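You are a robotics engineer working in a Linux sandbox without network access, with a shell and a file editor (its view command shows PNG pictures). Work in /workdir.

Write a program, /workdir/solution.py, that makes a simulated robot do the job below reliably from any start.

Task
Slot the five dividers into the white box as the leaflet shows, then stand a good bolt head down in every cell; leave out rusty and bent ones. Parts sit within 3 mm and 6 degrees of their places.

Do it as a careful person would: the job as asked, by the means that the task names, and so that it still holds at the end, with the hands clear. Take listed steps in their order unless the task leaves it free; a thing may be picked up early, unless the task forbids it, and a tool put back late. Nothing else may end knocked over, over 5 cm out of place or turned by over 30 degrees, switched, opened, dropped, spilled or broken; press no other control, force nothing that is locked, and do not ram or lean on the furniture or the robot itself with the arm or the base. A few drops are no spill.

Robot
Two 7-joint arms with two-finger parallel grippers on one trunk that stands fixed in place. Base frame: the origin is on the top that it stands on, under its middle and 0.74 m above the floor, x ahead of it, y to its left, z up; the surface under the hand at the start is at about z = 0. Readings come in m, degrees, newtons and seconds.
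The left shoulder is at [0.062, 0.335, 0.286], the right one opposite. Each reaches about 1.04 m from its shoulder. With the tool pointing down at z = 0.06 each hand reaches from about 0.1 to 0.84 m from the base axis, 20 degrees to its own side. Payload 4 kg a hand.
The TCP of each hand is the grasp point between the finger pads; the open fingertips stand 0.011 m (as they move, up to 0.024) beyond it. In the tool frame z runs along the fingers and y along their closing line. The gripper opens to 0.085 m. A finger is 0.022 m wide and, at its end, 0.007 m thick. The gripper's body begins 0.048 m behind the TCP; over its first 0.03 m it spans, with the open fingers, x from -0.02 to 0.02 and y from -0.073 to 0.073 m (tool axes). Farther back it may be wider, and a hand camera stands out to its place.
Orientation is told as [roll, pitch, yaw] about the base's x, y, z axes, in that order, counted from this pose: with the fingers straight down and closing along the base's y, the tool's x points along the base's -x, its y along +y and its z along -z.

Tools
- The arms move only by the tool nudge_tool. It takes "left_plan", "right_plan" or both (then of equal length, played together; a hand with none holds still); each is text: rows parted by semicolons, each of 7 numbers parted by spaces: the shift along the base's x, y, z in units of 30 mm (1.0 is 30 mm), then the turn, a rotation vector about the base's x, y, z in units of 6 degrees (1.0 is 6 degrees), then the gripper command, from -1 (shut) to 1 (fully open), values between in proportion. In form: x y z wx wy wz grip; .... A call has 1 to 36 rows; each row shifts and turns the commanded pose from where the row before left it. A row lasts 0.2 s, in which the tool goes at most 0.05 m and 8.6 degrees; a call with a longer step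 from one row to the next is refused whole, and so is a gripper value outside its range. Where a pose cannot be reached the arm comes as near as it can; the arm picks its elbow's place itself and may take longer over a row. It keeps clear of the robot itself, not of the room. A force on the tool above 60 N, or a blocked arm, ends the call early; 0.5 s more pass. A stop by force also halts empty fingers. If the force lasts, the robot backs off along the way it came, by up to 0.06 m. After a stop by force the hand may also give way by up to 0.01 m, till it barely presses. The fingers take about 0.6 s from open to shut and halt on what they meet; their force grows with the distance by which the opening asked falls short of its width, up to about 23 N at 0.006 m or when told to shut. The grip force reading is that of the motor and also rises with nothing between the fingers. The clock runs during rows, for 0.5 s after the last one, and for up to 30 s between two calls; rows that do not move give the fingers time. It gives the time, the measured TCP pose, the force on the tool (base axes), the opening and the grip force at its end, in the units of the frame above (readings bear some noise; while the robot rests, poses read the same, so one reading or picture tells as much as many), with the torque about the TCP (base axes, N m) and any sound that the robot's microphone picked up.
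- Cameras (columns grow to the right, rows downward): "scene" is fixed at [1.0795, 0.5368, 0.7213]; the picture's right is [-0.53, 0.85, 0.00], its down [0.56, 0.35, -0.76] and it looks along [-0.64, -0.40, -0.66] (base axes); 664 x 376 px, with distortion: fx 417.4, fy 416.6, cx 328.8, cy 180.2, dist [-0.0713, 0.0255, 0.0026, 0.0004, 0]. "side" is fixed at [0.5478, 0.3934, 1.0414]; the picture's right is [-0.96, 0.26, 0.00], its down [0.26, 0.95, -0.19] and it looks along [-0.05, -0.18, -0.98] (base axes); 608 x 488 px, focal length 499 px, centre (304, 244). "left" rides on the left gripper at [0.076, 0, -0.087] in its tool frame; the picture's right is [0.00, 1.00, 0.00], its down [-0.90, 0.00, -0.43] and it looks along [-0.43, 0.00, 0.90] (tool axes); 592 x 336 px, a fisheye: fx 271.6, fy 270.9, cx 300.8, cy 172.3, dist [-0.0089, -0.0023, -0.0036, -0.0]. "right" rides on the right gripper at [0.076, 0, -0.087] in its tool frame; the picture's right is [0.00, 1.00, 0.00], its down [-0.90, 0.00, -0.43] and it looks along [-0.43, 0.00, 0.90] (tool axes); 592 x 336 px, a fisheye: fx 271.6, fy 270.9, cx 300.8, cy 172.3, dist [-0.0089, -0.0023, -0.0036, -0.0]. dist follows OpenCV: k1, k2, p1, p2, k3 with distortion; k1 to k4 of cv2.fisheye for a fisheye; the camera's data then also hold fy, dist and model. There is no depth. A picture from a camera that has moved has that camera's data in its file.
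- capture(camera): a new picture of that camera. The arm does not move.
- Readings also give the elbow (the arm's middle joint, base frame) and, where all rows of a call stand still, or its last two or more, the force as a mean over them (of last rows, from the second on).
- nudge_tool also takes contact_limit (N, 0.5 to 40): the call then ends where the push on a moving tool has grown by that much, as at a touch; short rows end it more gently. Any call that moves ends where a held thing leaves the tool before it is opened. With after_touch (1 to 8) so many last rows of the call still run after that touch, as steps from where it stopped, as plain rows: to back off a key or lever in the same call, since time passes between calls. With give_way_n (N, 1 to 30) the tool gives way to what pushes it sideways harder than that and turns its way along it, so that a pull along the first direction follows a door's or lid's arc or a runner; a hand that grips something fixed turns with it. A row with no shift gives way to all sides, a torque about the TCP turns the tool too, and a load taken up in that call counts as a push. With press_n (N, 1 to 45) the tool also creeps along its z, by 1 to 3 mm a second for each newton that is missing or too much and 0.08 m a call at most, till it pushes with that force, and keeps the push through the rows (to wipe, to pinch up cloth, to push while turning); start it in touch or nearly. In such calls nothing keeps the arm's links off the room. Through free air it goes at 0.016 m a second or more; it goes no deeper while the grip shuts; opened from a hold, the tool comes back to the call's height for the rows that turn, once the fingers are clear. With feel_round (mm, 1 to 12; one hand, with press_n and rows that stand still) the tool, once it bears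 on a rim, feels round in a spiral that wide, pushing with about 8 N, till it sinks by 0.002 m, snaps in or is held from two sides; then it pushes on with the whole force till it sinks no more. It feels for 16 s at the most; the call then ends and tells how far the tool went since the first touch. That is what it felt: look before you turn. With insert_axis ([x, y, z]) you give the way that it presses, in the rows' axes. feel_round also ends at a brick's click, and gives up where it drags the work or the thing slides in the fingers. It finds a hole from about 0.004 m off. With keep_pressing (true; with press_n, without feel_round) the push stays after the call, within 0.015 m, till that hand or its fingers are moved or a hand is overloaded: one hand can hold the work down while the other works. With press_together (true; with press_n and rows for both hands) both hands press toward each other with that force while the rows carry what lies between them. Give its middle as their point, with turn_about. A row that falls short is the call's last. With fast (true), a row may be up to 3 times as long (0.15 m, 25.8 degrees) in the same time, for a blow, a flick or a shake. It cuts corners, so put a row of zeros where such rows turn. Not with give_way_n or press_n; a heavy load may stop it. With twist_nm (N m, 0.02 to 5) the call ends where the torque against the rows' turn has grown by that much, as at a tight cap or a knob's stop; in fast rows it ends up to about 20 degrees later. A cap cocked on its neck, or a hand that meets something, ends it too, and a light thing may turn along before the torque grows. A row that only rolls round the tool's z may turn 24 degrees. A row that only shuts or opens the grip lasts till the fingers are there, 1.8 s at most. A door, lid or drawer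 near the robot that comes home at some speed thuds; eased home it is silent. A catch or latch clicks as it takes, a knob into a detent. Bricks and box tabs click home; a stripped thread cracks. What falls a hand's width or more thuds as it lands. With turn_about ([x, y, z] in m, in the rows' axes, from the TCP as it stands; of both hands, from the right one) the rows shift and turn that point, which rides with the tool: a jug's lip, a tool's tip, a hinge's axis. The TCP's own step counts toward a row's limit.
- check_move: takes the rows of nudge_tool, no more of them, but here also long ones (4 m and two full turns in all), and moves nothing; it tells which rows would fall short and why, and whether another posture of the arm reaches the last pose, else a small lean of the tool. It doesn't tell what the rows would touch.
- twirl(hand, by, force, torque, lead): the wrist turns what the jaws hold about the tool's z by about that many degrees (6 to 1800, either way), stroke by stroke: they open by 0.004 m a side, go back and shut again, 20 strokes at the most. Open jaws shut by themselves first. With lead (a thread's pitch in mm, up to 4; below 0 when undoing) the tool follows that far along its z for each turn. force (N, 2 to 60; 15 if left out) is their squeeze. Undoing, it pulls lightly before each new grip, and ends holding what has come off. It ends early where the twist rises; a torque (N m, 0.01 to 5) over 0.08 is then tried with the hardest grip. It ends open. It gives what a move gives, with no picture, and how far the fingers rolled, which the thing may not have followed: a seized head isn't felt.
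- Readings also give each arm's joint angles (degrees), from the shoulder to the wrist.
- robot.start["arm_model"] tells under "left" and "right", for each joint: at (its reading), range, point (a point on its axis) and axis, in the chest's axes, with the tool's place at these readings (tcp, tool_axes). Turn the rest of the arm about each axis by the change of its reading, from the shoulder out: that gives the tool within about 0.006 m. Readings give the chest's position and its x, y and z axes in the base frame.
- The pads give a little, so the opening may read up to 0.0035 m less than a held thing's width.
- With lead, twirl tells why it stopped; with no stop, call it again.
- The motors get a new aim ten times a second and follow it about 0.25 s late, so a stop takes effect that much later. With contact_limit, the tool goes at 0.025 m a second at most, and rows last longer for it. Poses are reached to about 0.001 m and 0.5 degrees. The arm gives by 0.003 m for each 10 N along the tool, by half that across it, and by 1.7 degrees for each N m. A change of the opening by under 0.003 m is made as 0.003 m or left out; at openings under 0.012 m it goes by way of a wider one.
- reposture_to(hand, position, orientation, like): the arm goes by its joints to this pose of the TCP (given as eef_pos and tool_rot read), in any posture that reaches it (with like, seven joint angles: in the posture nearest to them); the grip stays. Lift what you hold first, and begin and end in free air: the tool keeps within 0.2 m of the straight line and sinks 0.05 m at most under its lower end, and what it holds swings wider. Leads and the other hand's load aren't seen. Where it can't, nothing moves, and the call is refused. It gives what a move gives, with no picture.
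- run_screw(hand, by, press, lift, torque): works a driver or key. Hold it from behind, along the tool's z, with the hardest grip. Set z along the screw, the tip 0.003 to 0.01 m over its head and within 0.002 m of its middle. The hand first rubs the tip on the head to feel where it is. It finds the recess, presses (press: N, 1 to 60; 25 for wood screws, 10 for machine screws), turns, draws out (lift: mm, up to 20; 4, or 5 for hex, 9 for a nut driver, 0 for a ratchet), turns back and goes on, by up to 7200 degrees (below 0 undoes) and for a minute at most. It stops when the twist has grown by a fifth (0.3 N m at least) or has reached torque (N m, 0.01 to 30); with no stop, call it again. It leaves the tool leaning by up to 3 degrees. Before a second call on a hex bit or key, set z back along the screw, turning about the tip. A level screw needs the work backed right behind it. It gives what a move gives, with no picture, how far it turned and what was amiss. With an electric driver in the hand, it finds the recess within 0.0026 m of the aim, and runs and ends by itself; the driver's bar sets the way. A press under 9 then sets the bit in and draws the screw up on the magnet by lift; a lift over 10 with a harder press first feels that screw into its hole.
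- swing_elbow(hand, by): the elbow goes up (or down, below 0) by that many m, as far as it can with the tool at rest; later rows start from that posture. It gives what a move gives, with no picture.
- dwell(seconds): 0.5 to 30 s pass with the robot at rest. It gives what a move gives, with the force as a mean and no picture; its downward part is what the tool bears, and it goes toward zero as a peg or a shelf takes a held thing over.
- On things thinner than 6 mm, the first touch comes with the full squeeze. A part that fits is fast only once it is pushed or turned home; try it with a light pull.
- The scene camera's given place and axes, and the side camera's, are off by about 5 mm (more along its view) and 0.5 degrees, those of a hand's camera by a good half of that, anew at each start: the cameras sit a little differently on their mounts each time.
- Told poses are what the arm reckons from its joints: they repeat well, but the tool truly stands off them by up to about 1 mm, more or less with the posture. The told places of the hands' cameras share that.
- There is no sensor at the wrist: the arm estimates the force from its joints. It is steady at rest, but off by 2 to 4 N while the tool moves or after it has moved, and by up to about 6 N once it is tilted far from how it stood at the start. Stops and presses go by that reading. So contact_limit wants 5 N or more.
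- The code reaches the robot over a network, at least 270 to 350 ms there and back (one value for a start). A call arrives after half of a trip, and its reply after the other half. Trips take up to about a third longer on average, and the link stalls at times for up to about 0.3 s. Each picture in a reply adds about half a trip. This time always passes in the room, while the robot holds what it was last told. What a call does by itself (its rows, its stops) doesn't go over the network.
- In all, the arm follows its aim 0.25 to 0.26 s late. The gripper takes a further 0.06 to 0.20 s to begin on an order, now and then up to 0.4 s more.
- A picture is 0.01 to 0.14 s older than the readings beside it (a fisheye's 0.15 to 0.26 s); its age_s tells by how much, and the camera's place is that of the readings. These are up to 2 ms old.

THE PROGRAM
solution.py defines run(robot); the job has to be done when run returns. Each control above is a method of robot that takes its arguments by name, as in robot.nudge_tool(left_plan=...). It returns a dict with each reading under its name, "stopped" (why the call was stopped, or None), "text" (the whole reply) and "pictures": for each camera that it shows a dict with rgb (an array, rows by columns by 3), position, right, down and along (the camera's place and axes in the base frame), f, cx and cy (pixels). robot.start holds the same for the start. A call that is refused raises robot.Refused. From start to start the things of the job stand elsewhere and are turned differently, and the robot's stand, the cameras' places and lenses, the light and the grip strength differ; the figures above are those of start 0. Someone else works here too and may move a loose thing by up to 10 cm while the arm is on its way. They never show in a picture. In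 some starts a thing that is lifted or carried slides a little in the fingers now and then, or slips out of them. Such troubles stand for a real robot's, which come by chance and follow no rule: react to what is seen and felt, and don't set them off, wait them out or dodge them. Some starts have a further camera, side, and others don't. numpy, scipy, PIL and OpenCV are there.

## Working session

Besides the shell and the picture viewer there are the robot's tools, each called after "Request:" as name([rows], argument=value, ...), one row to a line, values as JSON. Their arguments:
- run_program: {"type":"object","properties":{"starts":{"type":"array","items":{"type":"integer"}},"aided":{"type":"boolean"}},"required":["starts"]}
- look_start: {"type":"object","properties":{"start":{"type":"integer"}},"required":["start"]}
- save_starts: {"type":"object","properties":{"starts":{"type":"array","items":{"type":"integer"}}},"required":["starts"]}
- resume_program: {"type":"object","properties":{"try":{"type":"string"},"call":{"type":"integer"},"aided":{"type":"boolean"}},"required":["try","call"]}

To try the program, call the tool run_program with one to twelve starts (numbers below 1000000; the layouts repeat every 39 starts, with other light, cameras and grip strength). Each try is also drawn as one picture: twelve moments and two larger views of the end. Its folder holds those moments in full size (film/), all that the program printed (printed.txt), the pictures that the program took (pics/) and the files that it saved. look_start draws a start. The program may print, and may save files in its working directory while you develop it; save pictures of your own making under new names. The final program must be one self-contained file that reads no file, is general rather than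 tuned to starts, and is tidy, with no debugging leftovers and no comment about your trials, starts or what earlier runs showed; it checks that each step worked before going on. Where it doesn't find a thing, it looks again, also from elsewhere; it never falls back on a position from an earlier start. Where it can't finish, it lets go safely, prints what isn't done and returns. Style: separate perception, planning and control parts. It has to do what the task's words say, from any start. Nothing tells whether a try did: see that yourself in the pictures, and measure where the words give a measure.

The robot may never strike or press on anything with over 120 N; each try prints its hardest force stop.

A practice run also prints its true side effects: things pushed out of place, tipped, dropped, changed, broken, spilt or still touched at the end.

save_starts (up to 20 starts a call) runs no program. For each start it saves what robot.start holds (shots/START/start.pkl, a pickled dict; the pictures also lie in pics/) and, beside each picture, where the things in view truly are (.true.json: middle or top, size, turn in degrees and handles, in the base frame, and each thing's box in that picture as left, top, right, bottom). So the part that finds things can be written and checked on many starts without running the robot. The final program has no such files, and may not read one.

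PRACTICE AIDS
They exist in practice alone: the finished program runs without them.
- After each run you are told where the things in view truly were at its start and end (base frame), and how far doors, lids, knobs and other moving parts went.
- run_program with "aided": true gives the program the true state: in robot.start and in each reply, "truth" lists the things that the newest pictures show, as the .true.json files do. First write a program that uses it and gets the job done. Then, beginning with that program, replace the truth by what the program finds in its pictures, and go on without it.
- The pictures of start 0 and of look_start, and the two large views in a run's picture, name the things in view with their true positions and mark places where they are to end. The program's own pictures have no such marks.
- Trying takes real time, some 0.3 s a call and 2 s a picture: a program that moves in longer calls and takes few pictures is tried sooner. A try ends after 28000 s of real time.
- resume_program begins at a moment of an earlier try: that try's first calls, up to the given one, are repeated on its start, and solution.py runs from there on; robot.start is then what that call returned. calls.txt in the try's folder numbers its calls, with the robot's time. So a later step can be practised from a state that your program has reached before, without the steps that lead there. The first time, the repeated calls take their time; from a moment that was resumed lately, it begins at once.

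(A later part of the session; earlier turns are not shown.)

```bash
cd /workdir; cat src/p5_arm.py; cat src/p4a_plan.py
```

```text
# ======================================================================================
# Control: one arm
# ======================================================================================

class Trouble(Exception):
    """A step did not work."""


class Arm:
    """Moves one hand through poses (x, y, z, roll, pitch, yaw) and takes its pictures."""

    def __init__(self, robot, name):
        self.robot, self.name = robot, name
        model = robot.start["arm_model"][name]
        self.reach = Reach(np.add(robot.start["chest position"], model["point"][1]))
        self.sense = np.sign(model["axis"][0][2])
        self.reading = robot.start
        self.aim = self.pose
        self.opening = FULL_OPENING
        self.calibration = None

    @property
    def pose(self):
        return np.r_[self.reading[self.name + "_eef_pos"], deg(self.reading[self.name + "_tool_rot"])]

    @property
    def width(self):
        return self.reading[self.name + "_grip_width"]

    @property
    def holds_something(self):
        return self.opening == 0 and self.width > 0.0012

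    def holds(self, width):
        return self.opening == 0 and -0.0016 - 0.04 * width < self.width - width < 0.0018

    def view_of(self, picture):
        return View(picture, self.calibration, tool_frame(self.pose), self.width)

    def look(self):
        return self.view_of(self.robot.capture(camera=self.name)["pictures"][self.name])

    def _row(self, start, end):
        spin = Rotation.from_matrix(tool_frame(end).axes @ tool_frame(start).axes.T).as_rotvec(degrees=True)
        numbers = [*(end[:3] - start[:3]) / 0.03, *spin / 6, 2 * self.opening / FULL_OPENING - 1]
        return " ".join(f"{n:.4f}" for n in numbers)

    def _send(self, rows, **options):
        for first in range(0, len(rows), 36):
            plan = {self.name + "_plan": ";".join(rows[first:first + 36])}
            self.reading = self.robot.nudge_tool(**plan, **options)
            if self.reading["stopped"]:
                break
        return self.reading["stopped"]

    def _rebase(self):
        """Take the measured pose as the one that the next rows start from."""
        self.aim = self.aim - self.miss(self.aim)

    def miss(self, target):
        difference = target - self.pose
        return np.r_[difference[:3], wrap(difference[3:])]

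    def move(self, *targets, step=0.04, rest=1, opening=None, **options):
        """Go through the targets. Gives why the arm stopped early, or None."""
        if opening is not None:
            self.opening = opening
        poses = [self.aim]
        for target in targets:
            poses += glide(poses[-1], np.array(target, float), step)
        poses += [poses[-1]] * rest
        stopped = self._send([self._row(a, b) for a, b in zip(poses, poses[1:])], **options)
        self.aim = poses[-1]
        miss = self.miss(self.aim)
        if stopped or np.linalg.norm(miss[:3]) > 0.004 or np.abs(miss[3:]).max() > deg(2):
            self.aim = min(poses, key=lambda pose: np.linalg.norm(self.miss(pose) * [1, 1, 1, 0.1, 0.1, 0.1]))
            self._rebase()
        return stopped

    def is_at(self, target):
        return (np.abs(self.miss(target)) < [0.01, 0.01, 0.015] + [deg(5)] * 3).all()

    def go(self, *targets, roughly=False, **options):
        """A move through free air, which nothing should stop."""
        held = self.holds_something
        stopped = self.move(*targets, **options)
        if stopped or not (roughly or self.is_at(targets[-1])):
            raise Trouble(stopped or "the arm falls short of its aim")
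        if held and not self.holds_something:
            raise Trouble("the part has left the fingers")

    def feel(self, target):
        """Go slowly toward the target until something is in the way. Gives the distance that is left."""
        way = (target - self.aim)[:3]
        self.move(target, step=0.01, contact_limit=10)
        return self.miss(target)[:3] @ way / np.linalg.norm(way)

    def settle(self):
        """Take out what friction leaves between the aim and the measured pose."""
        for _ in range(3):
            miss = self.miss(self.aim)
            if np.linalg.norm(miss[:2]) < 0.0006 and np.abs(miss[3:]).max() < deg(0.45):
                return
            stopped = self._send([self._row(self.aim - 0.7 * miss, self.aim), self._row(self.aim, self.aim)])
            if stopped:
                self._rebase()
                raise Trouble(stopped)

    def grip(self, opening):
        self.opening = opening
        if self._send([self._row(self.aim, self.aim)] * 2):
            self._rebase()

    def pinch(self, pose, width):
        """From close by, feel the way to the pose and shut the fingers on something this wide."""
        opening = self.opening
        self.settle()
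        if self.feel(pose) > 0.003:
            raise Trouble("the fingers met something on their way to the part")
        self.grip(0)
        if not self.holds(width):
            self.grip(opening)
            raise Trouble("the fingers did not close on the part")

    def rise(self, z):
        """Straight up to the height z, if the hand is lower."""
        if self.aim[2] < z:
            self.move(raised(self.aim, z - self.aim[2]), step=0.02, rest=0)

    def park(self):
        """Up and away to the resting pose; by the joints if the straight way is barred or leaves the elbow askew."""
        self.move(*self.reach.way(self.aim, raised(self.aim, HIGH_Z - self.aim[2]), self.reach.rest()))
        askew = abs(self.reading[self.name + "_elbow"][1] - self.reach.shoulder[1]) > 0.05
        if askew or not self.is_at(self.reach.rest()):
            self.unfold()

    def withdraw(self):
        """Back along the fingers, and on to the resting pose."""
        self.move(*self.reach.way(self.aim, backed(self.aim, 2 * APPROACH)), rest=0)
        self.park()

    def unfold(self):
        """Go to the resting pose with the elbow up and the wrist in the middle of its range."""
        self.rise(HIGH_Z)
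        rest = self.reach.rest()
        like = [self.sense * np.degrees(self.reach.bearing(rest)), 10, 0, 85, 0, 85, 0]
        with suppress(self.robot.Refused):
            self.reading = self.robot.reposture_to(hand=self.name, position=rest[:3].tolist(),
                                                   orientation=np.degrees(wrap(rest[3:])).tolist(), like=like)
            self.aim = rest
            self._rebase()


# ======================================================================================
# Planning
# ======================================================================================

HIGH_Z = 0.38
SWING_Z = 0.23
CARRY_Z = {"long": 0.085, "short": 0.085, "bolt": 0.102}
GRIP_OPENING = {"long": 0.025, "short": 0.025, "bolt": 0.03}
RELEASE_OPENING = {"long": 0.014, "short": 0.014, "bolt": 0.022}
UPPER_ARM = 0.421
FOREARM = 0.314
WRIST_TO_TCP = 0.31
WRIST_RANGE = (0.262, 0.714)
PITCHES = deg([0, 5, -5, 10, -10, 15, -15, 20, -20, 25, -25, 30, -30])
CHANGE_OF_ARMS = deg(4)
FLIPS = [level((0, 0, 0)), level((0, 0, np.pi))]


def raised(pose, height):
    return pose + [0, 0, height, 0, 0, 0]


def backed(pose, distance):
    """The pose drawn back along the fingers."""
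    return np.r_[tool_frame(pose).points(-distance * UP), pose[3:]]


def upright(pose, z):
    """The pose at the height z, with the fingers straight down."""
    return np.r_[pose[:2], z, 0, 0, pose[5]]


def glide(start, end, step):
    """Poses, one a row, that lead from start to end and ease in and out."""
    change = end - start
    rows = max(np.linalg.norm(change[:3]) / step, np.abs(change[3:]).sum() / deg(8))
    weights = np.ones(max(1, int(np.ceil(rows - 0.01))))
    if rows > 1.5:
        weights = np.r_[0.5, weights[1:], 0.5]
    return [start + share * change for share in np.cumsum(weights) / weights.sum()]


def grasp_for(kind, pitch):
    """A part's frame in the tool's when it is held by its top, the hand leaning by `pitch` about its closing
    line. The fingers close on a divider's faces, and on a bolt's shank in line with its head."""
    hand = rotation("z", np.pi / 2 if kind == "bolt" else 0.0) @ rotation("y", pitch) @ TOOL_DOWN
    return Frame(PINCH_AT, np.eye(3)) @ Frame(-GRIP_DEPTH / 2 * UP, hand).inverse()


def holding_pose(part, grasp, near_yaw):
    """The pose of a hand that holds a part as `grasp`; of the two ways round, the one near `near_yaw`."""
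    poses = [pose_of(part.frame @ flip @ grasp.inverse(), near_yaw) for flip in FLIPS]
    return min(poses, key=lambda pose: abs(pose[5] - near_yaw))


def carry_lift(part):
    """How far a part has to rise to pass over everything in the row."""
    return max(CARRY_Z[part.kind] - (part.top[2] - HEIGHT[part.kind]), 0.02)


def misfit(part, goal):
    """How far a part is from its goal: the distance of its middle, and the angle."""
    relative = goal.frame.inverse() @ part.frame
    relative = relative @ level((0, 0, wrap(relative.yaw, np.pi) - relative.yaw))
    middle = -HEIGHT[part.kind] / 2 * UP
    return np.linalg.norm(relative.points(middle) - middle), Rotation.from_matrix(relative.axes).magnitude()


class Reach:
    """Where an arm can hold its hand with the fingers pointing more or less down."""

    def __init__(self, shoulder):
        self.shoulder = shoulder

    def bearing(self, point):
        return np.arctan2(point[1] - self.shoulder[1], point[0] - self.shoulder[0])

    def easy_yaw(self, point, yaw=None):
        """The yaw with the wrist in the middle of its range, or the one in line with `yaw` nearest to it."""
        middle = self.bearing(point) - np.pi
        return middle if yaw is None else middle + wrap(yaw - middle, np.pi)

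    def margin(self, pose):
        """How far a pose is from stretching or folding the arm too much, and its camera from the other arm."""
        wrist, camera = tool_frame(pose).points([-WRIST_TO_TCP * UP, CAMERA_AT])
        span, gap = np.linalg.norm(wrist - self.shoulder), np.linalg.norm(camera[:2] - self.shoulder[:2] * [1, -1])
        return min(span - WRIST_RANGE[0], WRIST_RANGE[1] - span, gap - 0.11)

    def allows(self, pose):
        """Whether the arm reaches a pose, however it leans, with its three wrist joints well inside their ranges."""
        if self.margin(pose) < 0:
            return False
        tool = tool_frame(pose)
        wrist = tool.points(-WRIST_TO_TCP * UP)
        span = np.linalg.norm(wrist - self.shoulder)
        dip = (np.arccos((FOREARM ** 2 + span ** 2 - UPPER_ARM ** 2) / (2 * FOREARM * span))
               - np.arcsin((wrist - self.shoulder)[2] / span))
        forearm, elbow_hinge, _ = (rotation("z", self.bearing(wrist)) @ rotation("y", dip)).T
        hinge = np.cross(forearm, tool.axes[:, 2])
        hinge /= np.linalg.norm(hinge) + 1e-9
        angles = np.arccos(np.clip([hinge @ elbow_hinge, forearm @ tool.axes[:, 2], -hinge @ tool.axes[:, 1]], -1, 1))
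        return angles[0] < deg(100) and deg(15) < angles[1] < deg(110) and angles[2] < deg(165)

    def pose_for(self, tool):
        return pose_of(tool, self.easy_yaw(tool.origin))

    def nearest(self, pose):
        """The pose, shifted toward or away from the shoulder as far as it takes to reach it."""
        outward = np.r_[rotation("z", self.bearing(pose))[:, 0], 0, 0, 0]
        shifts = sorted(np.arange(-0.5, 0.3, 0.005), key=abs)
        return next((pose + s * outward for s in shifts if self.margin(pose + s * outward) >= 0), pose)

    def way(self, *poses):
        """Steps that lead from the first pose to the last by way of the others, all within reach."""
        return [self.nearest(pose) for start, end in zip(poses, poses[1:]) for pose in glide(start, end, 0.035)]

    def swing(self, start, *ends):
        """A `way` to poses that lean and face quite otherwise: the hand turns high up, and upright."""
        return self.way(start, upright(start, SWING_Z), upright(ends[0], SWING_Z), *ends)

    def rest(self):
        point = self.shoulder + [0.32, 0.06 * np.sign(self.shoulder[1]), 0.0]
        return np.array([point[0], point[1], HIGH_Z, 0, 0, self.easy_yaw(point)])

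    def hold(self, part, grasp):
        """The pose that holds a part where it is, and by what margin the arm reaches it and can lift from it."""
        easy = self.easy_yaw(part.top)
        poses = [holding_pose(part, grasp, easy + turn) for turn in deg([0, -35, 35])]
        margins = [min(self.margin(pose), self.margin(raised(pose, carry_lift(part)))) for pose in poses]
        best = np.argmax(np.minimum(margins, 0))
        return poses[best], margins[best]

    def best_grasp(self, *parts):
        """The most upright grasp with which the arm reaches a part in all the given places, and its cost."""
        options = []
        for pitch in PITCHES:
            grasp = grasp_for(parts[0].kind, pitch)
            shortfall = -min(self.hold(part, grasp)[1] for part in parts)
            if shortfall <= 0:
                return grasp, abs(pitch)
            options.append((grasp, 1 + 100 * shortfall + abs(pitch)))
        return min(options, key=lambda option: option[1])


def viewpoint(point, yaw, height, slant=deg(16)):
    """The pose whose camera sees a point from `height` above it, `slant` off the vertical."""
    pose = np.array([0, 0, 0, 0, 0, yaw], float)
    camera = point + height * (UP - np.tan(slant) * rotation("z", yaw)[:, 0])
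    pose[:3] = camera - tool_frame(pose).points(CAMERA_AT)
    return pose


def plan_transfer(reaches, at_work, parts, goals):
    """Which arm (by its reach) should bring which part to which goal next, and with what grasp.
    An arm first takes what is easy for it and hard for the other one."""
    options = []
    for reach, other in (reaches, reaches[::-1]):
        def hardship(part):
            return reach.best_grasp(part)[1], other.hold(part, grasp_for(part.kind, 0.0))[1]

        part, goal = min(parts, key=hardship), min(goals, key=hardship)
        grasp, cost = reach.best_grasp(part, goal)
        options.append((cost + CHANGE_OF_ARMS * (reach is not at_work), reach, part, goal, grasp))
    return min(options, key=lambda option: option[0])[1:]
```

```bash
cd /workdir; cat src/p4b_rescue.py
```

```text
# ======================================================================================
# Planning: picking up a part that has fallen
# ======================================================================================

MOST_LEAN = deg(55)
MEETING_Z = 0.17
APPROACH = 0.05
FINGER_PLAY = 0.012
TAKER_OPENING = 0.034
SHOVES = (0.028, 0.06)
MOST_DRIFT = 0.033


@cache
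def hand_points(opening):
    """Points all over a hand, its camera and its wrist, in the tool frame."""
    camera = combinations((0.04, 0.1), (-0.035, 0.035), (-0.125, -0.072))
    wrist = np.vstack([circle(0, 0, z, 0.048, 1, "", 6).points for z in (-0.075, -0.05 - WRIST_TO_TCP)])
    share = np.linspace(0, 1, 9)[:, None, None, None]
    points = np.vstack([(share * body[:, None] + (1 - share) * body).reshape(-1, 3)
                        for body in hand_bodies(opening) + [camera, wrist]])
    return points[np.unique(np.round(points / 0.004), axis=0, return_index=True)[1]]


def swept(tool, opening):
    """The hand's points on its way in to a frame, and the room that each needs; only the fingertips may touch."""
    points = hand_points(opening)
    needed = np.minimum(0.1 * (fingertip_reach(opening) - points[:, 2]) - 0.0015, 0.008)
    return np.vstack([tool.points(points - back * UP) for back in np.linspace(0, APPROACH, 3)]), np.tile(needed, 3)


def is_free(scene, pose, *openings):
    sweeps = (swept(tool_frame(pose), opening) for opening in openings)
    return all((scene.room(points) >= needed).all() for points, needed in sweeps)


def obstructs(stray, part):
    """Whether a fallen part is in the way of the fingers that are to take a standing one."""
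    tool = part.frame @ grasp_for(part.kind, 0.0).inverse()
    openings = THICKNESS[part.kind], GRIP_OPENING[part.kind]
    return any(stray.distance(swept(tool, opening)[0]).min() < 0.002 for opening in openings)


def pinches(kind):
    """Ways to pinch a part: a point in its frame, the closing line, and the width there."""
    if kind == "bolt":
        lines = rotation("z", deg(np.arange(0, 360, 10)))
        shank, head = np.outer((-0.002, -0.02, -0.036, -0.048), UP), np.outer((-0.064, -0.071), UP)
        return ([(point, axes, THICKNESS[kind]) for point in (*shank, *head) for axes in lines]
                + [(point, axes, 2 * HEAD_HALF[0]) for point in head for axes in lines[9::18]])
    end, middle = DIVIDER_LENGTH[kind] / 2 - 0.012, -DIVIDER_HEIGHT / 2
    faces = combinations((-end, 0, end), [0], middle + np.array([-0.017, 0.017]))
    return ([(point, rotation("z", turn), THICKNESS[kind]) for point in faces for turn in (0, np.pi)]
            + [(point, rotation("x", turn), DIVIDER_HEIGHT) for turn in (-np.pi / 2, np.pi / 2)
               for point in combinations((0.006 - end, 0, end - 0.006), [0], [middle])])


def picks(reaches, tool, width, stray, scene):
    """(reach, pose, width) for each arm that gets to a fallen part with the tool at this frame, and can lift it."""
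    if -tool.axes[2, 2] > np.cos(MOST_LEAN):
        for reach in reaches:
            pose = reach.pose_for(tool)
            way = [pose, backed(pose, APPROACH), raised(pose, MEETING_Z - stray.middle[2])]
            if all(map(reach.allows, way)) and is_free(scene, pose, width, width + FINGER_PLAY):
                yield reach, pose, width


def pick_options(stray, scene, reaches):
    """All the `picks` for a fallen part, the surest first."""
    pitches = rotation("y", deg(np.arange(-180, 180, 10))) @ TOOL_DOWN
    options = []
    for point, closing, width in pinches(stray.kind):
        point = stray.frame.points(point)
        for axes in stray.frame.axes @ closing @ pitches:
            lean, slope = np.arccos(np.clip(-axes[2, 2], -1, 1)), abs(axes[2, 1])
            for depth in (0.0075, 0.0045, 0.0015) if width == DIVIDER_HEIGHT else (0.0075, 0.0045):
                if lean < MOST_LEAN:
                    cost = lean + slope - 40 * depth + 10 * np.linalg.norm(point - stray.middle)
                    options.append((cost, Frame(point - (fingertip_reach(width) - depth) * axes[:, 2], axes), width))
    for _, tool, width in sorted(options, key=lambda option: option[0]):
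        if stray.blocks[-1].distance(tool.points(hand_points(width))).min() > -0.001:
            yield from picks(reaches, tool, width, stray, scene)


def meeting_poses(kind, scene, giver, held, taker, grasp):
    """Poses in which one hand, holding a part as `held`, offers it and the other takes it as `grasp`; or None.
    The hands lean away from each other, over the part's holder if they can."""
    backs = [-frame.axes[2] for frame in (held, grasp)]
    up, apart = (v / (np.linalg.norm(v) + 1e-9) for v in (backs[0] + backs[1], backs[0] - backs[1]))
    if backs[0] @ up < np.cos(MOST_LEAN):
        return None
    holder, box = scene.places[HOLDER[kind]], scene.places["box"]
    offered = Frame(np.zeros(3), np.array([apart, np.cross(up, apart), up])) @ level((0, 0, 0), HEIGHT[kind] / 2)
    for share, turn in combinations((0, 0.4, 0.8), deg([0, 25, -25, 50, -50, 75, -75])):
        x, y, _ = holder + share * (box - holder)
        part = level((x, y, np.sign(giver.shoulder[1]) * np.pi / 2 + turn), MEETING_Z) @ offered
        hands = [(reach, reach.pose_for(part @ frame.inverse())) for reach, frame in ((giver, held), (taker, grasp))]
        if all(reach.allows(pose) and reach.allows(backed(pose, APPROACH)) and is_free(scene, pose, TAKER_OPENING)
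               for reach, pose in hands):
            return [pose for _, pose in hands]
    return None


def hands_apart(held, width, grasp):
    """Whether a second hand can come in to hold a part as `grasp` while the first holds it as `held`."""
    first, second = (swept(frame.inverse(), opening)[0]
                     for frame, opening in ((held, width + FINGER_PLAY), (grasp, TAKER_OPENING)))
    return np.isinf(KDTree(first).query(second, distance_upper_bound=0.009)[0]).all()


@dataclass
class Rescue:
    """One arm grips a fallen part at `pick`, where it is `width` wide. The part ends up held as `grasp`: at once,
    or in the other hand after the two have met at the `meeting` poses. Without a grasp it can only be lifted."""
    reach: Reach
    pick: np.ndarray
    width: float
    grasp: Frame = None
    meeting: list = None


def plan_rescue(stray, scene, reaches, goal):
    """The best Rescue for a fallen part that belongs at `goal`, or None if no hand gets to it."""
    shifts = [0.0] if stray.kind == "bolt" else [0.0, CELL_PITCH, -CELL_PITCH]
    grasps = [grasp_for(stray.kind, pitch) @ level((shift, 0, 0)) for shift in shifts for pitch in PITCHES]
    fitting = {reach: [grasp @ flip for grasp in grasps if reach.hold(goal, grasp)[1] >= 0 for flip in FLIPS]
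               for reach in reaches}
    for reach in reaches:
        for grasp in fitting[reach]:
            for pick in picks([reach], stray.frame @ grasp.inverse(), THICKNESS[stray.kind], stray, scene):
                return Rescue(*pick, grasp)
    lift_only = None
    for giver, pick, width in islice(pick_options(stray, scene, reaches), 60):
        lift_only = lift_only or Rescue(giver, pick, width)
        held, taker = tool_frame(pick).inverse() @ stray.frame, reaches[giver is reaches[0]]
        for grasp in fitting[taker]:
            meeting = hands_apart(held, width, grasp) and meeting_poses(stray.kind, scene, giver, held, taker, grasp)
            if meeting:
                return Rescue(giver, pick, width, grasp, meeting)
    return lift_only


def shoves(stray, scene, reaches, yaw, length):
    """(reach, start, end) for each way in which shut fingers can push a part this far in the direction `yaw`."""
    way, side, _ = rotation("z", yaw).T
    offsets = stray.points - stray.middle
    rear = stray.points[np.argmin(offsets @ way + np.abs(offsets @ side) / 2)]
    heights = np.arange(max(stray.points[:, 2].min() - 0.006, 0.0007), rear[2] + 0.008, 0.003)
    for z, pitch, turn in combinations(heights, deg([0, 20, -20]), deg([0, 180, 90, 270])):
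        axes = rotation("z", yaw + turn) @ rotation("y", pitch) @ TOOL_DOWN
        for aside, reach in product((0, 0.005, -0.005), reaches):
            tool = Frame(np.r_[rear[:2], z] + aside * side - 0.018 * way - FINGER_REACH * axes[:, 2], axes)
            poses = reach.pose_for(tool) + np.outer(np.linspace(0, length + 0.007, 5), [*way, 0, 0, 0])
            passing = tool.points(hand_points(0.0)) + np.arange(0.008, 0.022, 0.002)[:, None, None] * way
            if (stray.distance(swept(tool, 0.0)[0]).min() > 0.002 and stray.distance(passing).min() < -0.0005
                    and all(reach.allows(pose) and is_free(scene, raised(pose, -0.002), 0.0) for pose in poses)):
                yield reach, poses[0], poses[-1]


def plan_shove(stray, scene, reaches, drift):
    """One of the `shoves` that bring a fallen part to where a hand gets to it, or at least into the open; or None.
    If the part lies on a thing, that may go along; `drift` tells how far it is out of its place already."""
    x, y, _ = stray.frame.axes[:, 2 if stray.kind == "bolt" else 0]
    options = []
    for length, yaw in combinations(SHOVES, np.arctan2(y, x) + deg([0, 180, 90, 270, 45, 135, 225, 315])):
        shift = length * rotation("z", yaw)[:, 0]
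        moved = Part(stray.kind, Frame(stray.top + shift, stray.frame.axes))
        if drift is not None and np.linalg.norm(drift + shift) > max(np.linalg.norm(drift), MOST_DRIFT):
            continue
        on_the_way = stray.points + np.linspace(0, 1, 5)[:, None, None] * shift
        if (scene.aside(moved.middle) < max(scene.aside(stray.middle), 0.125)
                and scene.room(on_the_way).min() > min(scene.room(stray.points).min(), 0) - 0.002):
            shove = next(shoves(stray, scene, reaches, yaw, length), None)
            if shove and any(pick_options(moved, scene, reaches)):
                return shove
            if shove:
                options.append((min(block.distance(moved.middle) for block in scene.upright), shove))
    return max(options, key=lambda option: option[0])[1] if options else None


def set_down(scene, reach, pose, width, part):
    """For a hand at `pose` that holds a part where it is this wide: the pose that lays the part on the freest
    other spot of the rack or the tray. If the arm gets to none, that is `pose` itself."""
    spots = combinations(*[np.linspace(-0.04, 0.04, 7)] * 2, [0])
    shifts = np.vstack([level(scene.places[name], RAILS_Z).points(spots * [stretch, 1, 1])
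                        for name, stretch in (("rack", 1), ("tray", 2))])
    shifts -= [*part.middle[:2], part.points[:, 2].min()]
    rooms = np.min([block.distance(part.points + shifts[:, None]).min(1) for block in scene.upright], 0)
    for k in np.argsort(np.abs(np.linalg.norm(shifts, axis=1) - 0.06) / 10 - np.minimum(rooms, 0.065)):
        down = reach.pose_for(tool_frame(pose + np.r_[shifts[k], 0, 0, 0]))
        if rooms[k] > 0.01 and reach.allows(down) and is_free(scene, down, width + 2 * FINGER_PLAY):
            return down
    return pose
```

```bash
cd /workdir; sed -n 1,250p src/p6_job.py
```

```text
# ======================================================================================
# Control: looking round the workplace
# ======================================================================================

WORKTOP = ((0.5, 0.0), (0.4, 0.45))
FITS = {"box": fit_box, "rack": fit_rack, "tray": fit_tray}
LEAST_SHARES = {"box": (0.6, 0.6), "rack": (0.5, 0.35), "tray": (0.5, 0.18)}
LEAST_MERITS = {"long": (0.13, 0.25), "short": (0.13, 0.25), "bolt": (0.3, 0.5)}
SURVEY_HEIGHT = {"box": 0.2, "rack": 0.19, "tray": 0.25}
CLEAR_Z = 0.135


class Workplace:
    """Knows where the box, the rack and the tray stand. One arm at a time works over them."""

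    def __init__(self, robot):
        self.robot = robot
        self.arms = [Arm(robot, name) for name in ("left", "right")]
        self.reaches = [arm.reach for arm in self.arms]
        self.arm = None
        self.places = {}
        self.first_places = {}
        self.bad_pockets = set(range(len(POCKETS)))
        self.rejects = []
        self.searches = 0

    def arm_with(self, reach):
        return self.arms[self.reaches.index(reach)]

    @property
    def other_arm(self):
        return self.arms[self.arm is self.arms[0]]

    def middle(self, name):
        return np.r_[self.places[name][:2], RIM_Z]

    def get_ready(self):
        pictures = self.robot.start["pictures"]
        views = [View(pictures["scene"])] + [arm.view_of(pictures[arm.name]) for arm in self.arms]
        for name in ("box", "tray", "rack"):
            self.places[name] = find_roughly(name, views, *WORKTOP, 0.003, list(self.places.values()))[0]
        for arm in self.arms:
            arm.unfold()

    def come_in(self):
        """From the resting pose to above the box, high over whatever stands beside the row."""
        reach, box = self.arm.reach, self.middle("box")
        self.arm.move(reach.nearest(np.r_[box[:2], HIGH_Z, 0, 0, reach.easy_yaw(box)]), rest=0)

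    def use(self, arm):
        if arm is not self.arm:
            if self.arm:
                self.arm.park()
            self.arm = arm
            self.come_in()
        if arm.calibration is None:
            self.calibrate()

    def use_best(self, poses_for):
        """Go on with the arm that best reaches the poses `poses_for(arm)`."""
        def shortfall(arm):
            return max(0, *(-arm.reach.margin(pose) for pose in poses_for(arm))) + 0.015 * (arm is not self.arm)
        self.use(min(self.arms, key=shortfall))

    def look_from(self, pose):
        opening = 0.0 if self.arm.holds_something else FULL_OPENING
        self.arm.go(self.arm.reach.nearest(pose), roughly=True, rest=2, opening=opening)
        return self.arm.look()

    def viewpoints(self, arm, point, yaw, height):
        """Two viewpoints, a quarter turn apart."""
        yaws = [arm.reach.easy_yaw(point, yaw + turn) for turn in (0, np.pi / 2)]
        return [viewpoint(point, y, height, deg(18)) for y in sorted(yaws, key=lambda y: abs(y - arm.aim[5]))]

    def look_round(self, point, yaw, height):
        return [self.look_from(pose) for pose in self.viewpoints(self.arm, point, yaw, height)]

    def search(self, name):
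        """Look for a thing all over the worktop again, with the fixed camera and from high above."""
        print(f"Looking again for the {name}.")
        last = self.places[name]
        views = self.look_round(self.middle(name), last[2], 0.4)
        views.append(View(self.robot.capture(camera="scene")["pictures"]["scene"]))
        others = [self.places[other] for other in self.first_places if other != name]
        place = find_roughly(name, views, *WORKTOP, 0.003, others)[0]
        self.places[name] = np.r_[place[:2], last[2] + wrap(place[2] - last[2], np.pi)]

    def accept(self, name, fit):
        if np.less((fit.share, fit.weakest), LEAST_SHARES[name]).any():
            return False
        self.places[name] = fit.values[:3]
        self.first_places.setdefault(name, self.places[name])
        return True

    def calibrate(self):
        for _ in range(3):
            box = self.middle("box")
            views = [self.look_from(viewpoint(box, self.arm.reach.easy_yaw(box) + deg(turn), height))
                     for turn, height in ((-110, 0.18), (-40, 0.25), (40, 0.16), (110, 0.2))]
            fit, calibration = calibrate_camera(views, self.places["box"])
            if self.accept("box", fit):
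                self.arm.calibration = calibration
                return
            self.search("box")
        raise Trouble("the box is not to be found")

    def measure(self, name):
        """Find a thing's exact place, wherever it has gone. Gives the views that show it."""
        for _ in range(3):
            views = self.look_round(self.middle(name), self.places[name][2], SURVEY_HEIGHT[name])
            if self.accept(name, FITS[name](views, self.places[name])):
                return views
            self.search(name)
        raise Trouble(f"the {name} is not to be found")

    def look_at_box(self, pose):
        """A picture from `pose()`, which follows the box, that shows the box where it is thought to be."""
        for _ in range(3):
            self.arm.go(self.arm.reach.nearest(pose()), rest=2)
            view = self.arm.look()
            if self.accept("box", fit_box([view], self.places["box"], (6, 3, 2))):
                return view
            self.measure("box")
        raise Trouble("the box does not stay where it is")

    def visit(self, name):
        """Measure a thing with the arm that best gets to it."""
        self.use_best(lambda arm: self.viewpoints(arm, self.middle(name), self.places[name][2], 0.2))
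        return self.measure(name)

    def survey(self, holder):
        """The dividers in the rack, or the good bolts in the tray."""
        views = self.visit(holder)
        if holder == "rack":
            return find_racked_dividers(views, self.places["rack"])
        verdicts = []
        for bolt in pocket_places(self.places["tray"]):
            if len(views_of_tip(views, bolt)) < 2:
                views += self.look_round(bolt.top, bolt.frame.yaw + np.pi / 4, 0.2)
            seen = views_of_tip(views, bolt)
            verdicts.append(judge_bolt(seen, bolt) if seen else (bolt, False))
        good = {k for k, (_, good) in enumerate(verdicts) if good}
        if len(self.bad_pockets) > len(POCKETS) - len(BOLT_SEATS):
            self.bad_pockets -= good
        self.rejects = [verdicts[k][0] for k in self.bad_pockets]
        return [verdicts[k][0] for k in good - self.bad_pockets]

    def look_all_round(self, point, height):
        """Four views of a point from above the row, each time from somewhat other sides."""
        def poses_for(arm):
            easy = arm.reach.easy_yaw(target)
            turns = np.clip(np.sort(wrap(box.yaw + sides - easy)), -deg(160), deg(160))
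            return [viewpoint(target, easy + turn, height, deg(33)) for turn in turns]

        box = level(self.places["box"])
        target = box.points(np.clip(box.inverse().points(point), (-1, -0.08, RIM_Z), (1, 0.08, RIM_Z)))
        sides = deg([45, 135, 225, 315]) + deg(20) * np.sin(self.searches)
        self.searches += 1
        self.use_best(poses_for)
        return [self.look_from(pose) for pose in poses_for(self.arm)]

    def find_fallen(self, kind, scene, names):
        """Yields what looks like a loose part on or near the named things, also from close by; the likeliest first."""
        areas = [(self.look_all_round(self.middle(name), 0.25), self.middle(name)) for name in names]
        for _ in range(4):
            hint, merit = max((find_stray(views, kind, scene, centre, 0.2, 0.001) for views, centre in areas),
                              key=lambda found: found[1])
            if merit < LEAST_MERITS[kind][0]:
                return
            stray, merit = find_stray(self.look_all_round(hint.middle, 0.18), kind, scene, hint.middle, 0.08, 0.0007)
            if merit > LEAST_MERITS[kind][1]:
                yield stray
            scene = scene.including(stray if merit > LEAST_MERITS[kind][1] else hint)

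    def drift(self, name):
        """How far a thing has got from where it was first measured."""
        return (self.places[name] - self.first_places[name]) * [1, 1, 0]

    def inspect(self, seat):
        """The part that is in a seat, or None if it shows neither from the one side nor from the other."""
        def pose():
            goal = seat.goal(self.places["box"])
            yaw = self.arm.reach.easy_yaw(goal.top, goal.frame.yaw + np.pi / 2)
            yaw += turn * np.sign(self.arm.reach.easy_yaw(goal.top) - yaw)
            return viewpoint(goal.top, yaw, *((0.14, deg(8)) if seat.kind == "bolt" else (0.16, deg(26))))

        find = find_seated_bolt if seat.kind == "bolt" else find_seated_divider
        for turn in (0.0, np.pi / 2 if seat.kind == "bolt" else np.pi / 6):
            part = find(self.look_at_box(pose), seat.goal(self.places["box"]))
            if part:
                return part
        return None


# ======================================================================================
# Control: the job
# ======================================================================================

WELL_SEATED = (0.0022, deg(4))
FAIRLY_SEATED = (0.0028, deg(5))
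LONGEST_SLIDE = 0.038
MOST_TRIES = 4
MOST_FAILURES = 12


class Job:
    """`filled` are the seats seen to be right; `doubtful` ones have to be looked at before anything else.
    `waiting` are fallen parts that were left for later. `way_back` is the pose in which the part in hand
    is set down if it can't go to its seat."""

    def __init__(self, robot):
        self.work = Workplace(robot)
        self.stock = {}
        self.tried = []
        self.filled = set()
        self.doubtful = []
        self.waiting = []
        self.searched = False
        self.way_back = None

    @property
    def arm(self):
        return self.work.arm

    def goal(self, seat):
        return seat.goal(self.work.places["box"])

    def do(self):
        self.work.get_ready()
        for kind in ("long", "short", "bolt"):
            seats = [seat for seat in DIVIDER_SEATS + BOLT_SEATS if seat.kind == kind]
            if not self.fill_all(seats):
                self.doubtful += seats
                self.fill_all(seats)

    def fill_all(self, seats):
        """Gives whether all went smoothly; if not, a part may have been knocked since it was looked at."""
        failures, smooth = 0, True
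        while (empty := [seat for seat in seats if seat not in self.filled]) or self.doubtful:
            try:
                if self.doubtful:
                    self.check(self.doubtful[0])
                else:
                    self.fill_next(empty)
            except Trouble as trouble:
                print("Trouble:", trouble)
                failures, smooth = failures + 1, False
                if failures == MOST_FAILURES:
                    raise
                self.stock.clear()
```

```bash
cd /workdir; sed -n 250,490p src/p6_job.py
```

```text
                self.stock.clear()
                self.searched = False
                self.let_go()
                self.work.come_in()
            if any(seat in self.filled for seat in empty):
                failures = 0
        return smooth

    def tries(self, part):
        return sum(np.linalg.norm(part.middle - middle) < 0.01 for middle in self.tried)

    def worth_trying(self, part):
        return self.tries(part) < MOST_TRIES

    def parts(self, kind):
        """The parts of a kind that stand in their holder, but for those that cannot be taken from it."""
        def usable():
            return [part for part in self.stock.get(HOLDER[kind], []) if part.kind == kind
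                    and self.worth_trying(part) and not any(obstructs(stray, part) for stray in self.waiting)]

        if not usable():
            self.stock[HOLDER[kind]] = self.work.survey(HOLDER[kind])
        return usable()

    def fill_next(self, seats):
        kind = seats[0].kind
        parts = self.parts(kind)
        if len(parts) < len(seats) and not (parts and self.searched):
            self.searched = True
            if not self.recover(seats, len(seats) - len(parts)):
                self.doubtful += seats
                if not parts:
                    self.tried.clear()
                    raise Trouble(f"no part is left for the {seats[0]}")
            return
        parts = [part for part in parts if self.tries(part) == min(map(self.tries, parts))]
        goals = {self.goal(seat): seat for seat in seats}
        reach, part, goal, grasp = plan_transfer(self.work.reaches, self.arm.reach, parts, list(goals))
        self.work.use(self.work.arm_with(reach))
        self.stock[HOLDER[kind]].remove(part)
        self.tried.append(part.middle)
        self.take(self.approach(part, grasp), grasp)
        self.put(goals[goal], grasp)

    def check(self, seat):
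        """Look at a seat, and set its part again while that sits badly."""
        self.filled.discard(seat)
        for limits in np.linspace(WELL_SEATED, FAIRLY_SEATED, 4):
            part = self.work.inspect(seat)
            self.doubtful.remove(seat)
            if part is None:
                return
            if (misfit(part, self.goal(seat)) <= limits).all():
                self.filled.add(seat)
                return
            print(f"The {seat} sits badly; setting it again.")
            grasp = self.arm.reach.best_grasp(part)[0]
            self.arm.go(raised(self.arm.reach.hold(part, grasp)[0], 0.04), opening=RELEASE_OPENING[seat.kind])
            self.take(part, grasp)
            self.put(seat, grasp)
        raise Trouble(f"the {seat} does not stay in its place")

    def approach(self, part, grasp):
        """Hover over a part in its holder and see where exactly it is."""
        pose = self.arm.reach.hold(part, grasp)[0]
        self.arm.go(raised(pose, 0.04 if part.kind == "bolt" else 0.075), rest=2, opening=GRIP_OPENING[part.kind])
        view = self.arm.look()
        if part.kind == "bolt":
            found = find_pocketed_bolt(view, part, self.stock["tray"])
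        else:
            found = find_racked_divider(view, part)
        if not found:
            raise Trouble(f"a part is no longer where it was in the {HOLDER[part.kind]}")
        return found

    def take(self, part, grasp):
        pose = holding_pose(part, grasp, self.arm.aim[5])
        self.way_back = raised(pose, -0.001)
        self.arm.go(raised(pose, 0.02))
        self.arm.pinch(pose, THICKNESS[part.kind])
        self.arm.go(raised(pose, 0.02), raised(pose, carry_lift(part)), step=0.02, rest=0)

    def hover(self, seat, grasp):
        """The pose that holds a part over its seat."""
        return raised(self.arm.reach.hold(self.goal(seat), grasp)[0], carry_lift(self.goal(seat)))

    def put(self, seat, grasp):
        self.doubtful.append(seat)
        for shift in (0.0, 0.003, -0.003):
            view = self.work.look_at_box(lambda: self.hover(seat, grasp))
            held = grasp @ level((0, shift, find_twist(view, grasp)) if seat.kind == "bolt" else (shift, 0, 0))
            if self.lower(seat.kind, holding_pose(self.goal(seat), held, self.arm.aim[5])) < LONGEST_SLIDE:
                self.arm.grip(RELEASE_OPENING[seat.kind])
                self.arm.rise(CLEAR_Z)
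                return
            print(f"The {seat} caught on its way in.")
            self.arm.rise(self.hover(seat, grasp)[2])
        raise Trouble(f"the {seat} does not go in")

    def lower(self, kind, pose):
        """Bring the held part straight down until it stands on something. Gives the height that is left."""
        self.arm.go(raised(pose, HEIGHT[kind] + 0.009), step=0.02)
        self.arm.settle()
        left = self.arm.feel(raised(pose, -0.001))
        if not self.arm.holds(THICKNESS[kind]):
            raise Trouble("the part has left the fingers")
        return left

    def scene(self):
        bolts = self.stock.get("tray", pocket_places(self.work.places["tray"])) + self.work.rejects
        parts = self.stock.get("rack", []) + bolts + [self.goal(seat) for seat in self.filled]
        return Scene(self.work.places, parts, [reach.shoulder for reach in self.work.reaches])

    def recover(self, seats, missing):
        """Look for the `missing` number of parts and deal with one of them; gives whether that was possible.
        While others of the kind stand in their holder, only one that has fallen on the box is urgent."""
        kind = seats[0].kind
        can_wait, self.waiting = missing < len(seats), []
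        names = ["box"] if can_wait and kind == "bolt" else ["tray", "box", "rack"]
        for name in names:
            self.work.visit(name)
        fallen = self.work.find_fallen(kind, self.scene(), names[::-1])
        likeliest = list(islice(fallen, missing))
        for stray in chain(likeliest, fallen):
            scene = self.scene().including(*(other for other in likeliest if other is not stray))
            if self.worth_trying(stray) and (self.landed(stray, seats) or self.rescue(stray, scene, seats[0])):
                return True
            if can_wait and scene.under(stray.middle) != "box":
                self.waiting.append(stray)
                if len(self.waiting) == missing:
                    return True
            elif self.worth_trying(stray):
                self.shove(stray, scene)
        return False

    def landed(self, stray, seats):
        """Whether a fallen part stands in one of the seats, which is then to be checked."""
        for seat in seats:
            if not self.tries(stray) and misfit(stray, self.goal(seat))[0] < CELL_HALF and self.work.inspect(seat):
                self.tried.append(stray.middle)
                self.doubtful.append(seat)
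                return True
        return False

    def rescue(self, stray, scene, seat):
        """Bring a fallen part to a seat; gives False if no hand gets to it."""
        plan = plan_rescue(stray, scene, self.work.reaches, self.goal(seat))
        if plan is None:
            return False
        print("Picking up a fallen part for the", seat)
        self.tried.append(stray.middle)
        self.lift(stray, plan, scene)
        seated = self.arm.reach.hold(self.goal(seat), plan.grasp)[0]
        self.way_back = set_down(scene, self.arm.reach, seated, THICKNESS[seat.kind], self.goal(seat))
        self.arm.go(*self.arm.reach.swing(self.arm.aim, self.hover(seat, plan.grasp)), rest=0)
        self.put(seat, plan.grasp)
        return True

    def shove(self, stray, scene):
        """Push a fallen part to another place, if there is a way; it then has to be looked for anew."""
        base = scene.under(stray.middle)
        plan = plan_shove(stray, scene, self.work.reaches, base and self.work.drift(base))
        if plan is None:
            return
        reach, start, end = plan
        self.tried.append(stray.middle)
        self.work.use(self.work.arm_with(reach))
        self.arm.go(*reach.swing(self.arm.aim, raised(backed(start, APPROACH), 0.05), backed(start, APPROACH)),
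                    backed(start, 0.02), opening=0.0)
        if self.arm.feel(start) < 0.003:
            self.arm.feel(end)
        raise Trouble("no hand got to a fallen part, so it was pushed along")

    def lift(self, stray, rescue, scene):
        """Get a fallen part into the grasp that was planned."""
        arm = self.work.arm_with(rescue.reach)
        if rescue.meeting and None in [arm.calibration for arm in self.work.arms]:
            self.work.use(next(arm for arm in self.work.arms if arm.calibration is None))
        self.work.use(arm)
        self.way_back = set_down(scene, arm.reach, rescue.pick, rescue.width, stray)
        near = backed(rescue.pick, APPROACH)
        arm.go(*arm.reach.swing(arm.aim, raised(near, 0.09), near), backed(rescue.pick, 0.025),
               opening=rescue.width + FINGER_PLAY)
        arm.pinch(rescue.pick, rescue.width)
        arm.go(raised(rescue.pick, 0.02), raised(rescue.pick, MEETING_Z - stray.middle[2]), step=0.02, rest=0)
        if not rescue.grasp:
            raise Trouble("the fallen part cannot be turned upright from where it lay")
        if rescue.meeting:
            self.hand_over(stray.kind, rescue)

    def hand_over(self, kind, rescue):
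        giver, taker = self.arm, self.work.other_arm
        offer, take = rescue.meeting
        giver.go(*giver.reach.swing(giver.aim, offer))
        far = backed(take, 2.5 * APPROACH)
        try:
            taker.go(*taker.reach.way(taker.aim, upright(far, HIGH_Z), far, backed(take, 0.025)), opening=TAKER_OPENING)
            taker.pinch(take, THICKNESS[kind])
        except Trouble:
            taker.withdraw()
            raise
        self.work.arm = taker
        giver.grip(rescue.width + FINGER_PLAY)
        giver.withdraw()

    def put_back(self):
        """Set the held part down at `way_back`; a divider may need a few tries to find its slot in the rack."""
        closing = np.r_[tool_frame(self.way_back).axes[:, 1], 0, 0, 0]
        for down in self.way_back + np.outer((0, 1, -1, 2, -2, 3, -3), 0.0008 * closing):
            self.arm.rise(MEETING_Z)
            self.arm.move(*self.arm.reach.swing(self.arm.aim, raised(down, 0.1)))
            with suppress(Trouble):
                self.arm.settle()
            if self.arm.feel(down) < 0.01:
                break
        self.arm.grip(min(self.arm.width + FINGER_PLAY, FULL_OPENING))

    def let_go(self):
        if self.arm.holds_something:
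            self.put_back()
        self.arm.withdraw()

    def finish(self):
        if self.arm:
            self.let_go()
        for seat in DIVIDER_SEATS + BOLT_SEATS:
            if seat not in self.filled:
                print("Not done:", seat)
        if len(self.filled) == len(DIVIDER_SEATS + BOLT_SEATS):
            print("All five dividers and twelve bolts are in place.")


def run(robot):
    job = Job(robot)
    try:
        job.do()
    except (Trouble, robot.Refused) as trouble:
        print("Giving up:", trouble)
    job.finish()
```

```bash
cd /workdir; ls runs | tail -30; cat dev/lg.sh; dev/lg.sh 025_start100 220 | grep -v SHORT | head -90
```

```text
019_start52
019_start53
019_start54
019_start55
019_start56
019_start57
019_start58
019_start59
019_start60
019_start61
019_start62
023_start52
024_start112
024_start113
024_start114
024_start120
024_start141
024_start144
024_start151
024_start159
025_start100
025_start101
025_start102
025_start103
025_start104
025_start105
025_start106
025_start107
025_start108
025_start109
#!/bin/bash
# lg.sh run [width]
grep "INJECTED\|PRINT\|STOP\|find_stray.* 0.08 \|plan_rescue\|plan_shove\|SHORT\|SOUND\|Error" /workdir/runs/$1/log.txt | grep -v "Not done\|STOP.*held thing\|STOP.*changed by as\|Picking up" | sed 's/; the commanded pose is now the measured one//; s/ from the box.s middle//; s/  */ /g; s/PRINT //; s/bright long //; s/\.0,/,/g; s/ divider//g' | cut -c1-${2:-150}
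[39] INJECTED [455. 42.4 154. -0.3 -2.7 91.81]
[39] Trouble: injected drop
[108] find_stray long 0.08 merit 0.52 [468. -29. 46.] tilt 93 
[108] plan_rescue left [ 468.43 -28.91 59.46 2.55 0.57 -276.29] 0.048 grasp [[465, -127, 179, -45, 0, -360.0], [437, -172, 182, 41, -21, 22.0]]
[115] STOP stopped in row 35 (right hand): the arm was blocked (upper arm on some [0.4399, -0.2461, 0.3139] [-0.4, 0.4, 1.0] 0.0344 t 307.4
[116] STOP stopped in row 3 (right hand): the arm was blocked (upper arm on somet [0.4374, -0.2581, 0.3482] [-0.8, 1, 0.0] 0.0344 t 308.9
[117] STOP stopped in row 4 (right hand): the arm was blocked; the commanded pose [0.434, -0.2541, 0.3806] [0, 1.3, 1.4] 0.0344 t 310.5
[118] Trouble: stopped in row 35 (right hand): the arm was blocked (upper arm on something outside)
[178] find_stray long 0.08 merit 0.53 [468. -29. 46.] tilt 94 
[178] plan_rescue left [468.66 -29.06 59.38 -3.53 -1.16 -95.6 ] 0.048 grasp [[465, -127, 179, 45, 0, -180.0], [437, -171, 182, 41, -21, 22.0]]
[184] STOP stopped in row 35 (right hand): the arm was blocked (upper arm on some [0.4396, -0.248, 0.3151] [-0.8, 2.5, 2.1] 0.0344 t 515.6
[185] STOP stopped in row 3 (right hand): the arm was blocked (upper arm on somet [0.4368, -0.2603, 0.3492] [-0.9, 2, 1.4] 0.0344 t 517.1
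[186] STOP stopped in row 4 (right hand): the arm was blocked; the commanded pose [0.4338, -0.2558, 0.3802] [-0.3, 0.9, 2.7] 0.0344 t 518.7
[187] Trouble: stopped in row 35 (right hand): the arm was blocked (upper arm on something outside)
[250] find_stray long 0.08 merit 0.54 [468. -29. 46.] tilt 93 
[250] plan_rescue left [468.44 -29.25 59.08 -2.82 -0.89 -95.32] 0.048 grasp [[465, -127, 179, 45, -0, -180.0], [437, -171, 182, 41, -21, 22.0]]
[258] STOP stopped in row 35 (right hand): the arm was blocked (upper arm on some [0.4384, -0.2594, 0.3102] [-0.1, 1.8, 2.9] 0.0336 t 728.7
[259] STOP stopped in row 3 (right hand): the arm was blocked (upper arm on somet [0.4372, -0.2649, 0.3282] [-1.2, 1.5, 1.8] 0.0336 t 730.0
[260] STOP stopped in row 3 (right hand): the arm was blocked; the commanded pose [0.4352, -0.2607, 0.3639] [-1.3, 1.9, 1.3] 0.0336 t 731.4
[262] Trouble: stopped in row 35 (right hand): the arm was blocked (upper arm on something outside)
[322] find_stray long 0.08 merit 0.55 [468. -30. 46.] tilt 92 
[322] plan_rescue left [ 468.6 -29.34 59.11 2.15 1.25 -275.55] 0.048 grasp [[465, -127, 179, -45, 0, -360.0], [437, -171, 182, 41, -21, 22.0]]
[330] STOP stopped in row 35 (right hand): the arm was blocked (upper arm on some [0.4409, -0.2462, 0.3144] [-2.4, 0.2, 1.2] 0.0339 t 945.5
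[331] STOP stopped in row 3 (right hand): the arm was blocked (upper arm on somet [0.438, -0.2578, 0.3514] [-1.9, 1.2, 2.1] 0.0339 t 947.8
[333] Trouble: stopped in row 35 (right hand): the arm was blocked (upper arm on something outside)
[392] find_stray long 0.08 merit 0.55 [467. -30. 46.] tilt 93 
[401] find_stray long 0.08 merit 0.1 [595. -1. 56.] tilt 52 
[411] find_stray long 0.08 merit 0.15 [ 596. -157. 59.] tilt 26 
[420] find_stray long 0.08 merit 0.14 [599. 56. 68.] tilt 167 
[420] Trouble: no part is left for the long at (+0, +16) mm
[482] find_stray long 0.08 merit 0.58 [468. -30. 46.] tilt 93 
[482] plan_rescue left [ 468.16 -29.66 59.09 2.77 1.07 -275.08] 0.048 grasp [[465, -127, 179, -45, 0, -360.0], [437, -172, 182, 41, -21, 22.0]]
[489] STOP stopped in row 34 (right hand): the arm was blocked (upper arm on some [0.4378, -0.2535, 0.3274] [-2, 2.9, 2.0] 0.0344 t 1463.3
[491] STOP stopped in row 4 (right hand): the arm was blocked (upper arm on somet [0.4329, -0.2815, 0.3819] [-0.6, 1.6, 2.9] 0.0344 t 1466.6
[492] Trouble: stopped in row 34 (right hand): the arm was blocked (upper arm on something outside)
[553] find_stray long 0.08 merit 0.57 [467. -30. 46.] tilt 92 
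[553] plan_rescue left [ 467.66 -29.78 59.19 2. 1.09 -275.37] 0.048 grasp [[465, -127, 179, -45, 0, -360.0], [436, -171, 182, 41, -21, 22.0]]
[560] STOP stopped in row 35 (right hand): the arm was blocked (upper arm on some [0.441, -0.2475, 0.3163] [-2.2, 0.6, 1.3] 0.0344 t 1680.2
[561] STOP stopped in row 3 (right hand): the arm was blocked (upper arm on somet [0.4384, -0.2594, 0.3501] [-1.9, 2.6, 1.9] 0.0344 t 1681.6
[562] STOP stopped in row 4 (right hand): the arm was blocked; the commanded pose [0.4352, -0.2553, 0.3815] [-1.4, 3.8, 2.4] 0.0344 t 1683.2
[563] Trouble: stopped in row 35 (right hand): the arm was blocked (upper arm on something outside)
[622] find_stray long 0.08 merit 0.57 [467. -30. 46.] tilt 93 
[622] plan_rescue left [467.75 -30.25 58.73 -2.66 -1.33 -95.37] 0.048 grasp [[465, -127, 179, 45, 0, -180.0], [437, -172, 182, 41, -21, 22.0]]
[631] STOP stopped in row 36 (right hand): the arm was blocked (upper arm on some [0.4418, -0.2465, 0.3135] [-1.6, 1.2, 2.6] 0.0344 t 1890.7
[632] STOP stopped in row 3 (right hand): the arm was blocked (upper arm on somet [0.4385, -0.2601, 0.3493] [-1.9, 1.5, 1.9] 0.0344 t 1892.1
[633] STOP stopped in row 4 (right hand): the arm was blocked (upper arm on somet [0.4364, -0.2564, 0.3799] [-3.1, 2.6, 0.3] 0.0344 t 1893.7
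[635] Trouble: stopped in row 36 (right hand): the arm was blocked (upper arm on something outside)
[694] find_stray long 0.08 merit 0.55 [467. -31. 46.] tilt 93 
[694] plan_rescue left [467.7 -30.77 58.94 -2.7 -1.36 -95.77] 0.048 grasp [[465, -127, 179, 45, 0, -180.0], [437, -172, 182, 41, -21, 22.0]]
[701] STOP stopped in row 35 (right hand): the arm was blocked (upper arm on some [0.4413, -0.2456, 0.315] [-2.2, 1.3, -0.9] 0.0344 t 2101.4
[702] STOP stopped in row 3 (right hand): the arm was blocked (upper arm on somet [0.4383, -0.2581, 0.3502] [-1.4, 2.4, 0.4] 0.0344 t 2102.8
[703] STOP stopped in row 4 (right hand): the arm was blocked; the commanded pose [0.4348, -0.2558, 0.379] [-2.1, 2.2, 1.3] 0.0344 t 2104.4
[705] Trouble: stopped in row 35 (right hand): the arm was blocked (upper arm on something outside)
[765] find_stray long 0.08 merit 0.52 [467. -31. 45.] tilt 93 
[774] find_stray long 0.08 merit 0.16 [597. 393. 59.] tilt 41 
[783] find_stray long 0.08 merit 0.12 [ 413. -163. 58.] tilt 134 
[791] find_stray long 0.08 merit 0.13 [598. 232. 64.] tilt 167 
[791] Trouble: no part is left for the long at (+0, +16) mm
[852] find_stray long 0.08 merit 0.54 [467. -32. 45.] tilt 93 
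[852] plan_rescue left [467.42 -31.27 58.69 -2.62 -1.43 -95.92] 0.048 grasp [[465, -127, 179, 45, -0, -180.0], [437, -172, 182, 41, -21, 22.0]]
[860] STOP stopped in row 35 (right hand): the arm was blocked (upper arm on some [0.4379, -0.2584, 0.3095] [-2.3, 2.9, 0.6] 0.0344 t 2587.9
[861] STOP stopped in row 3 (right hand): the arm was blocked (upper arm on somet [0.4365, -0.2634, 0.3278] [-1.9, 2.8, 0.7] 0.0344 t 2589.2
[862] STOP stopped in row 3 (right hand): the arm was blocked (upper arm on somet [0.4355, -0.2603, 0.3552] [-0.6, 2.1, -0.7] 0.0344 t 2590.5
[864] Trouble: stopped in row 35 (right hand): the arm was blocked (upper arm on something outside)
[864] Giving up: stopped in row 35 (right hand): the arm was blocked (upper arm on something outside)
```

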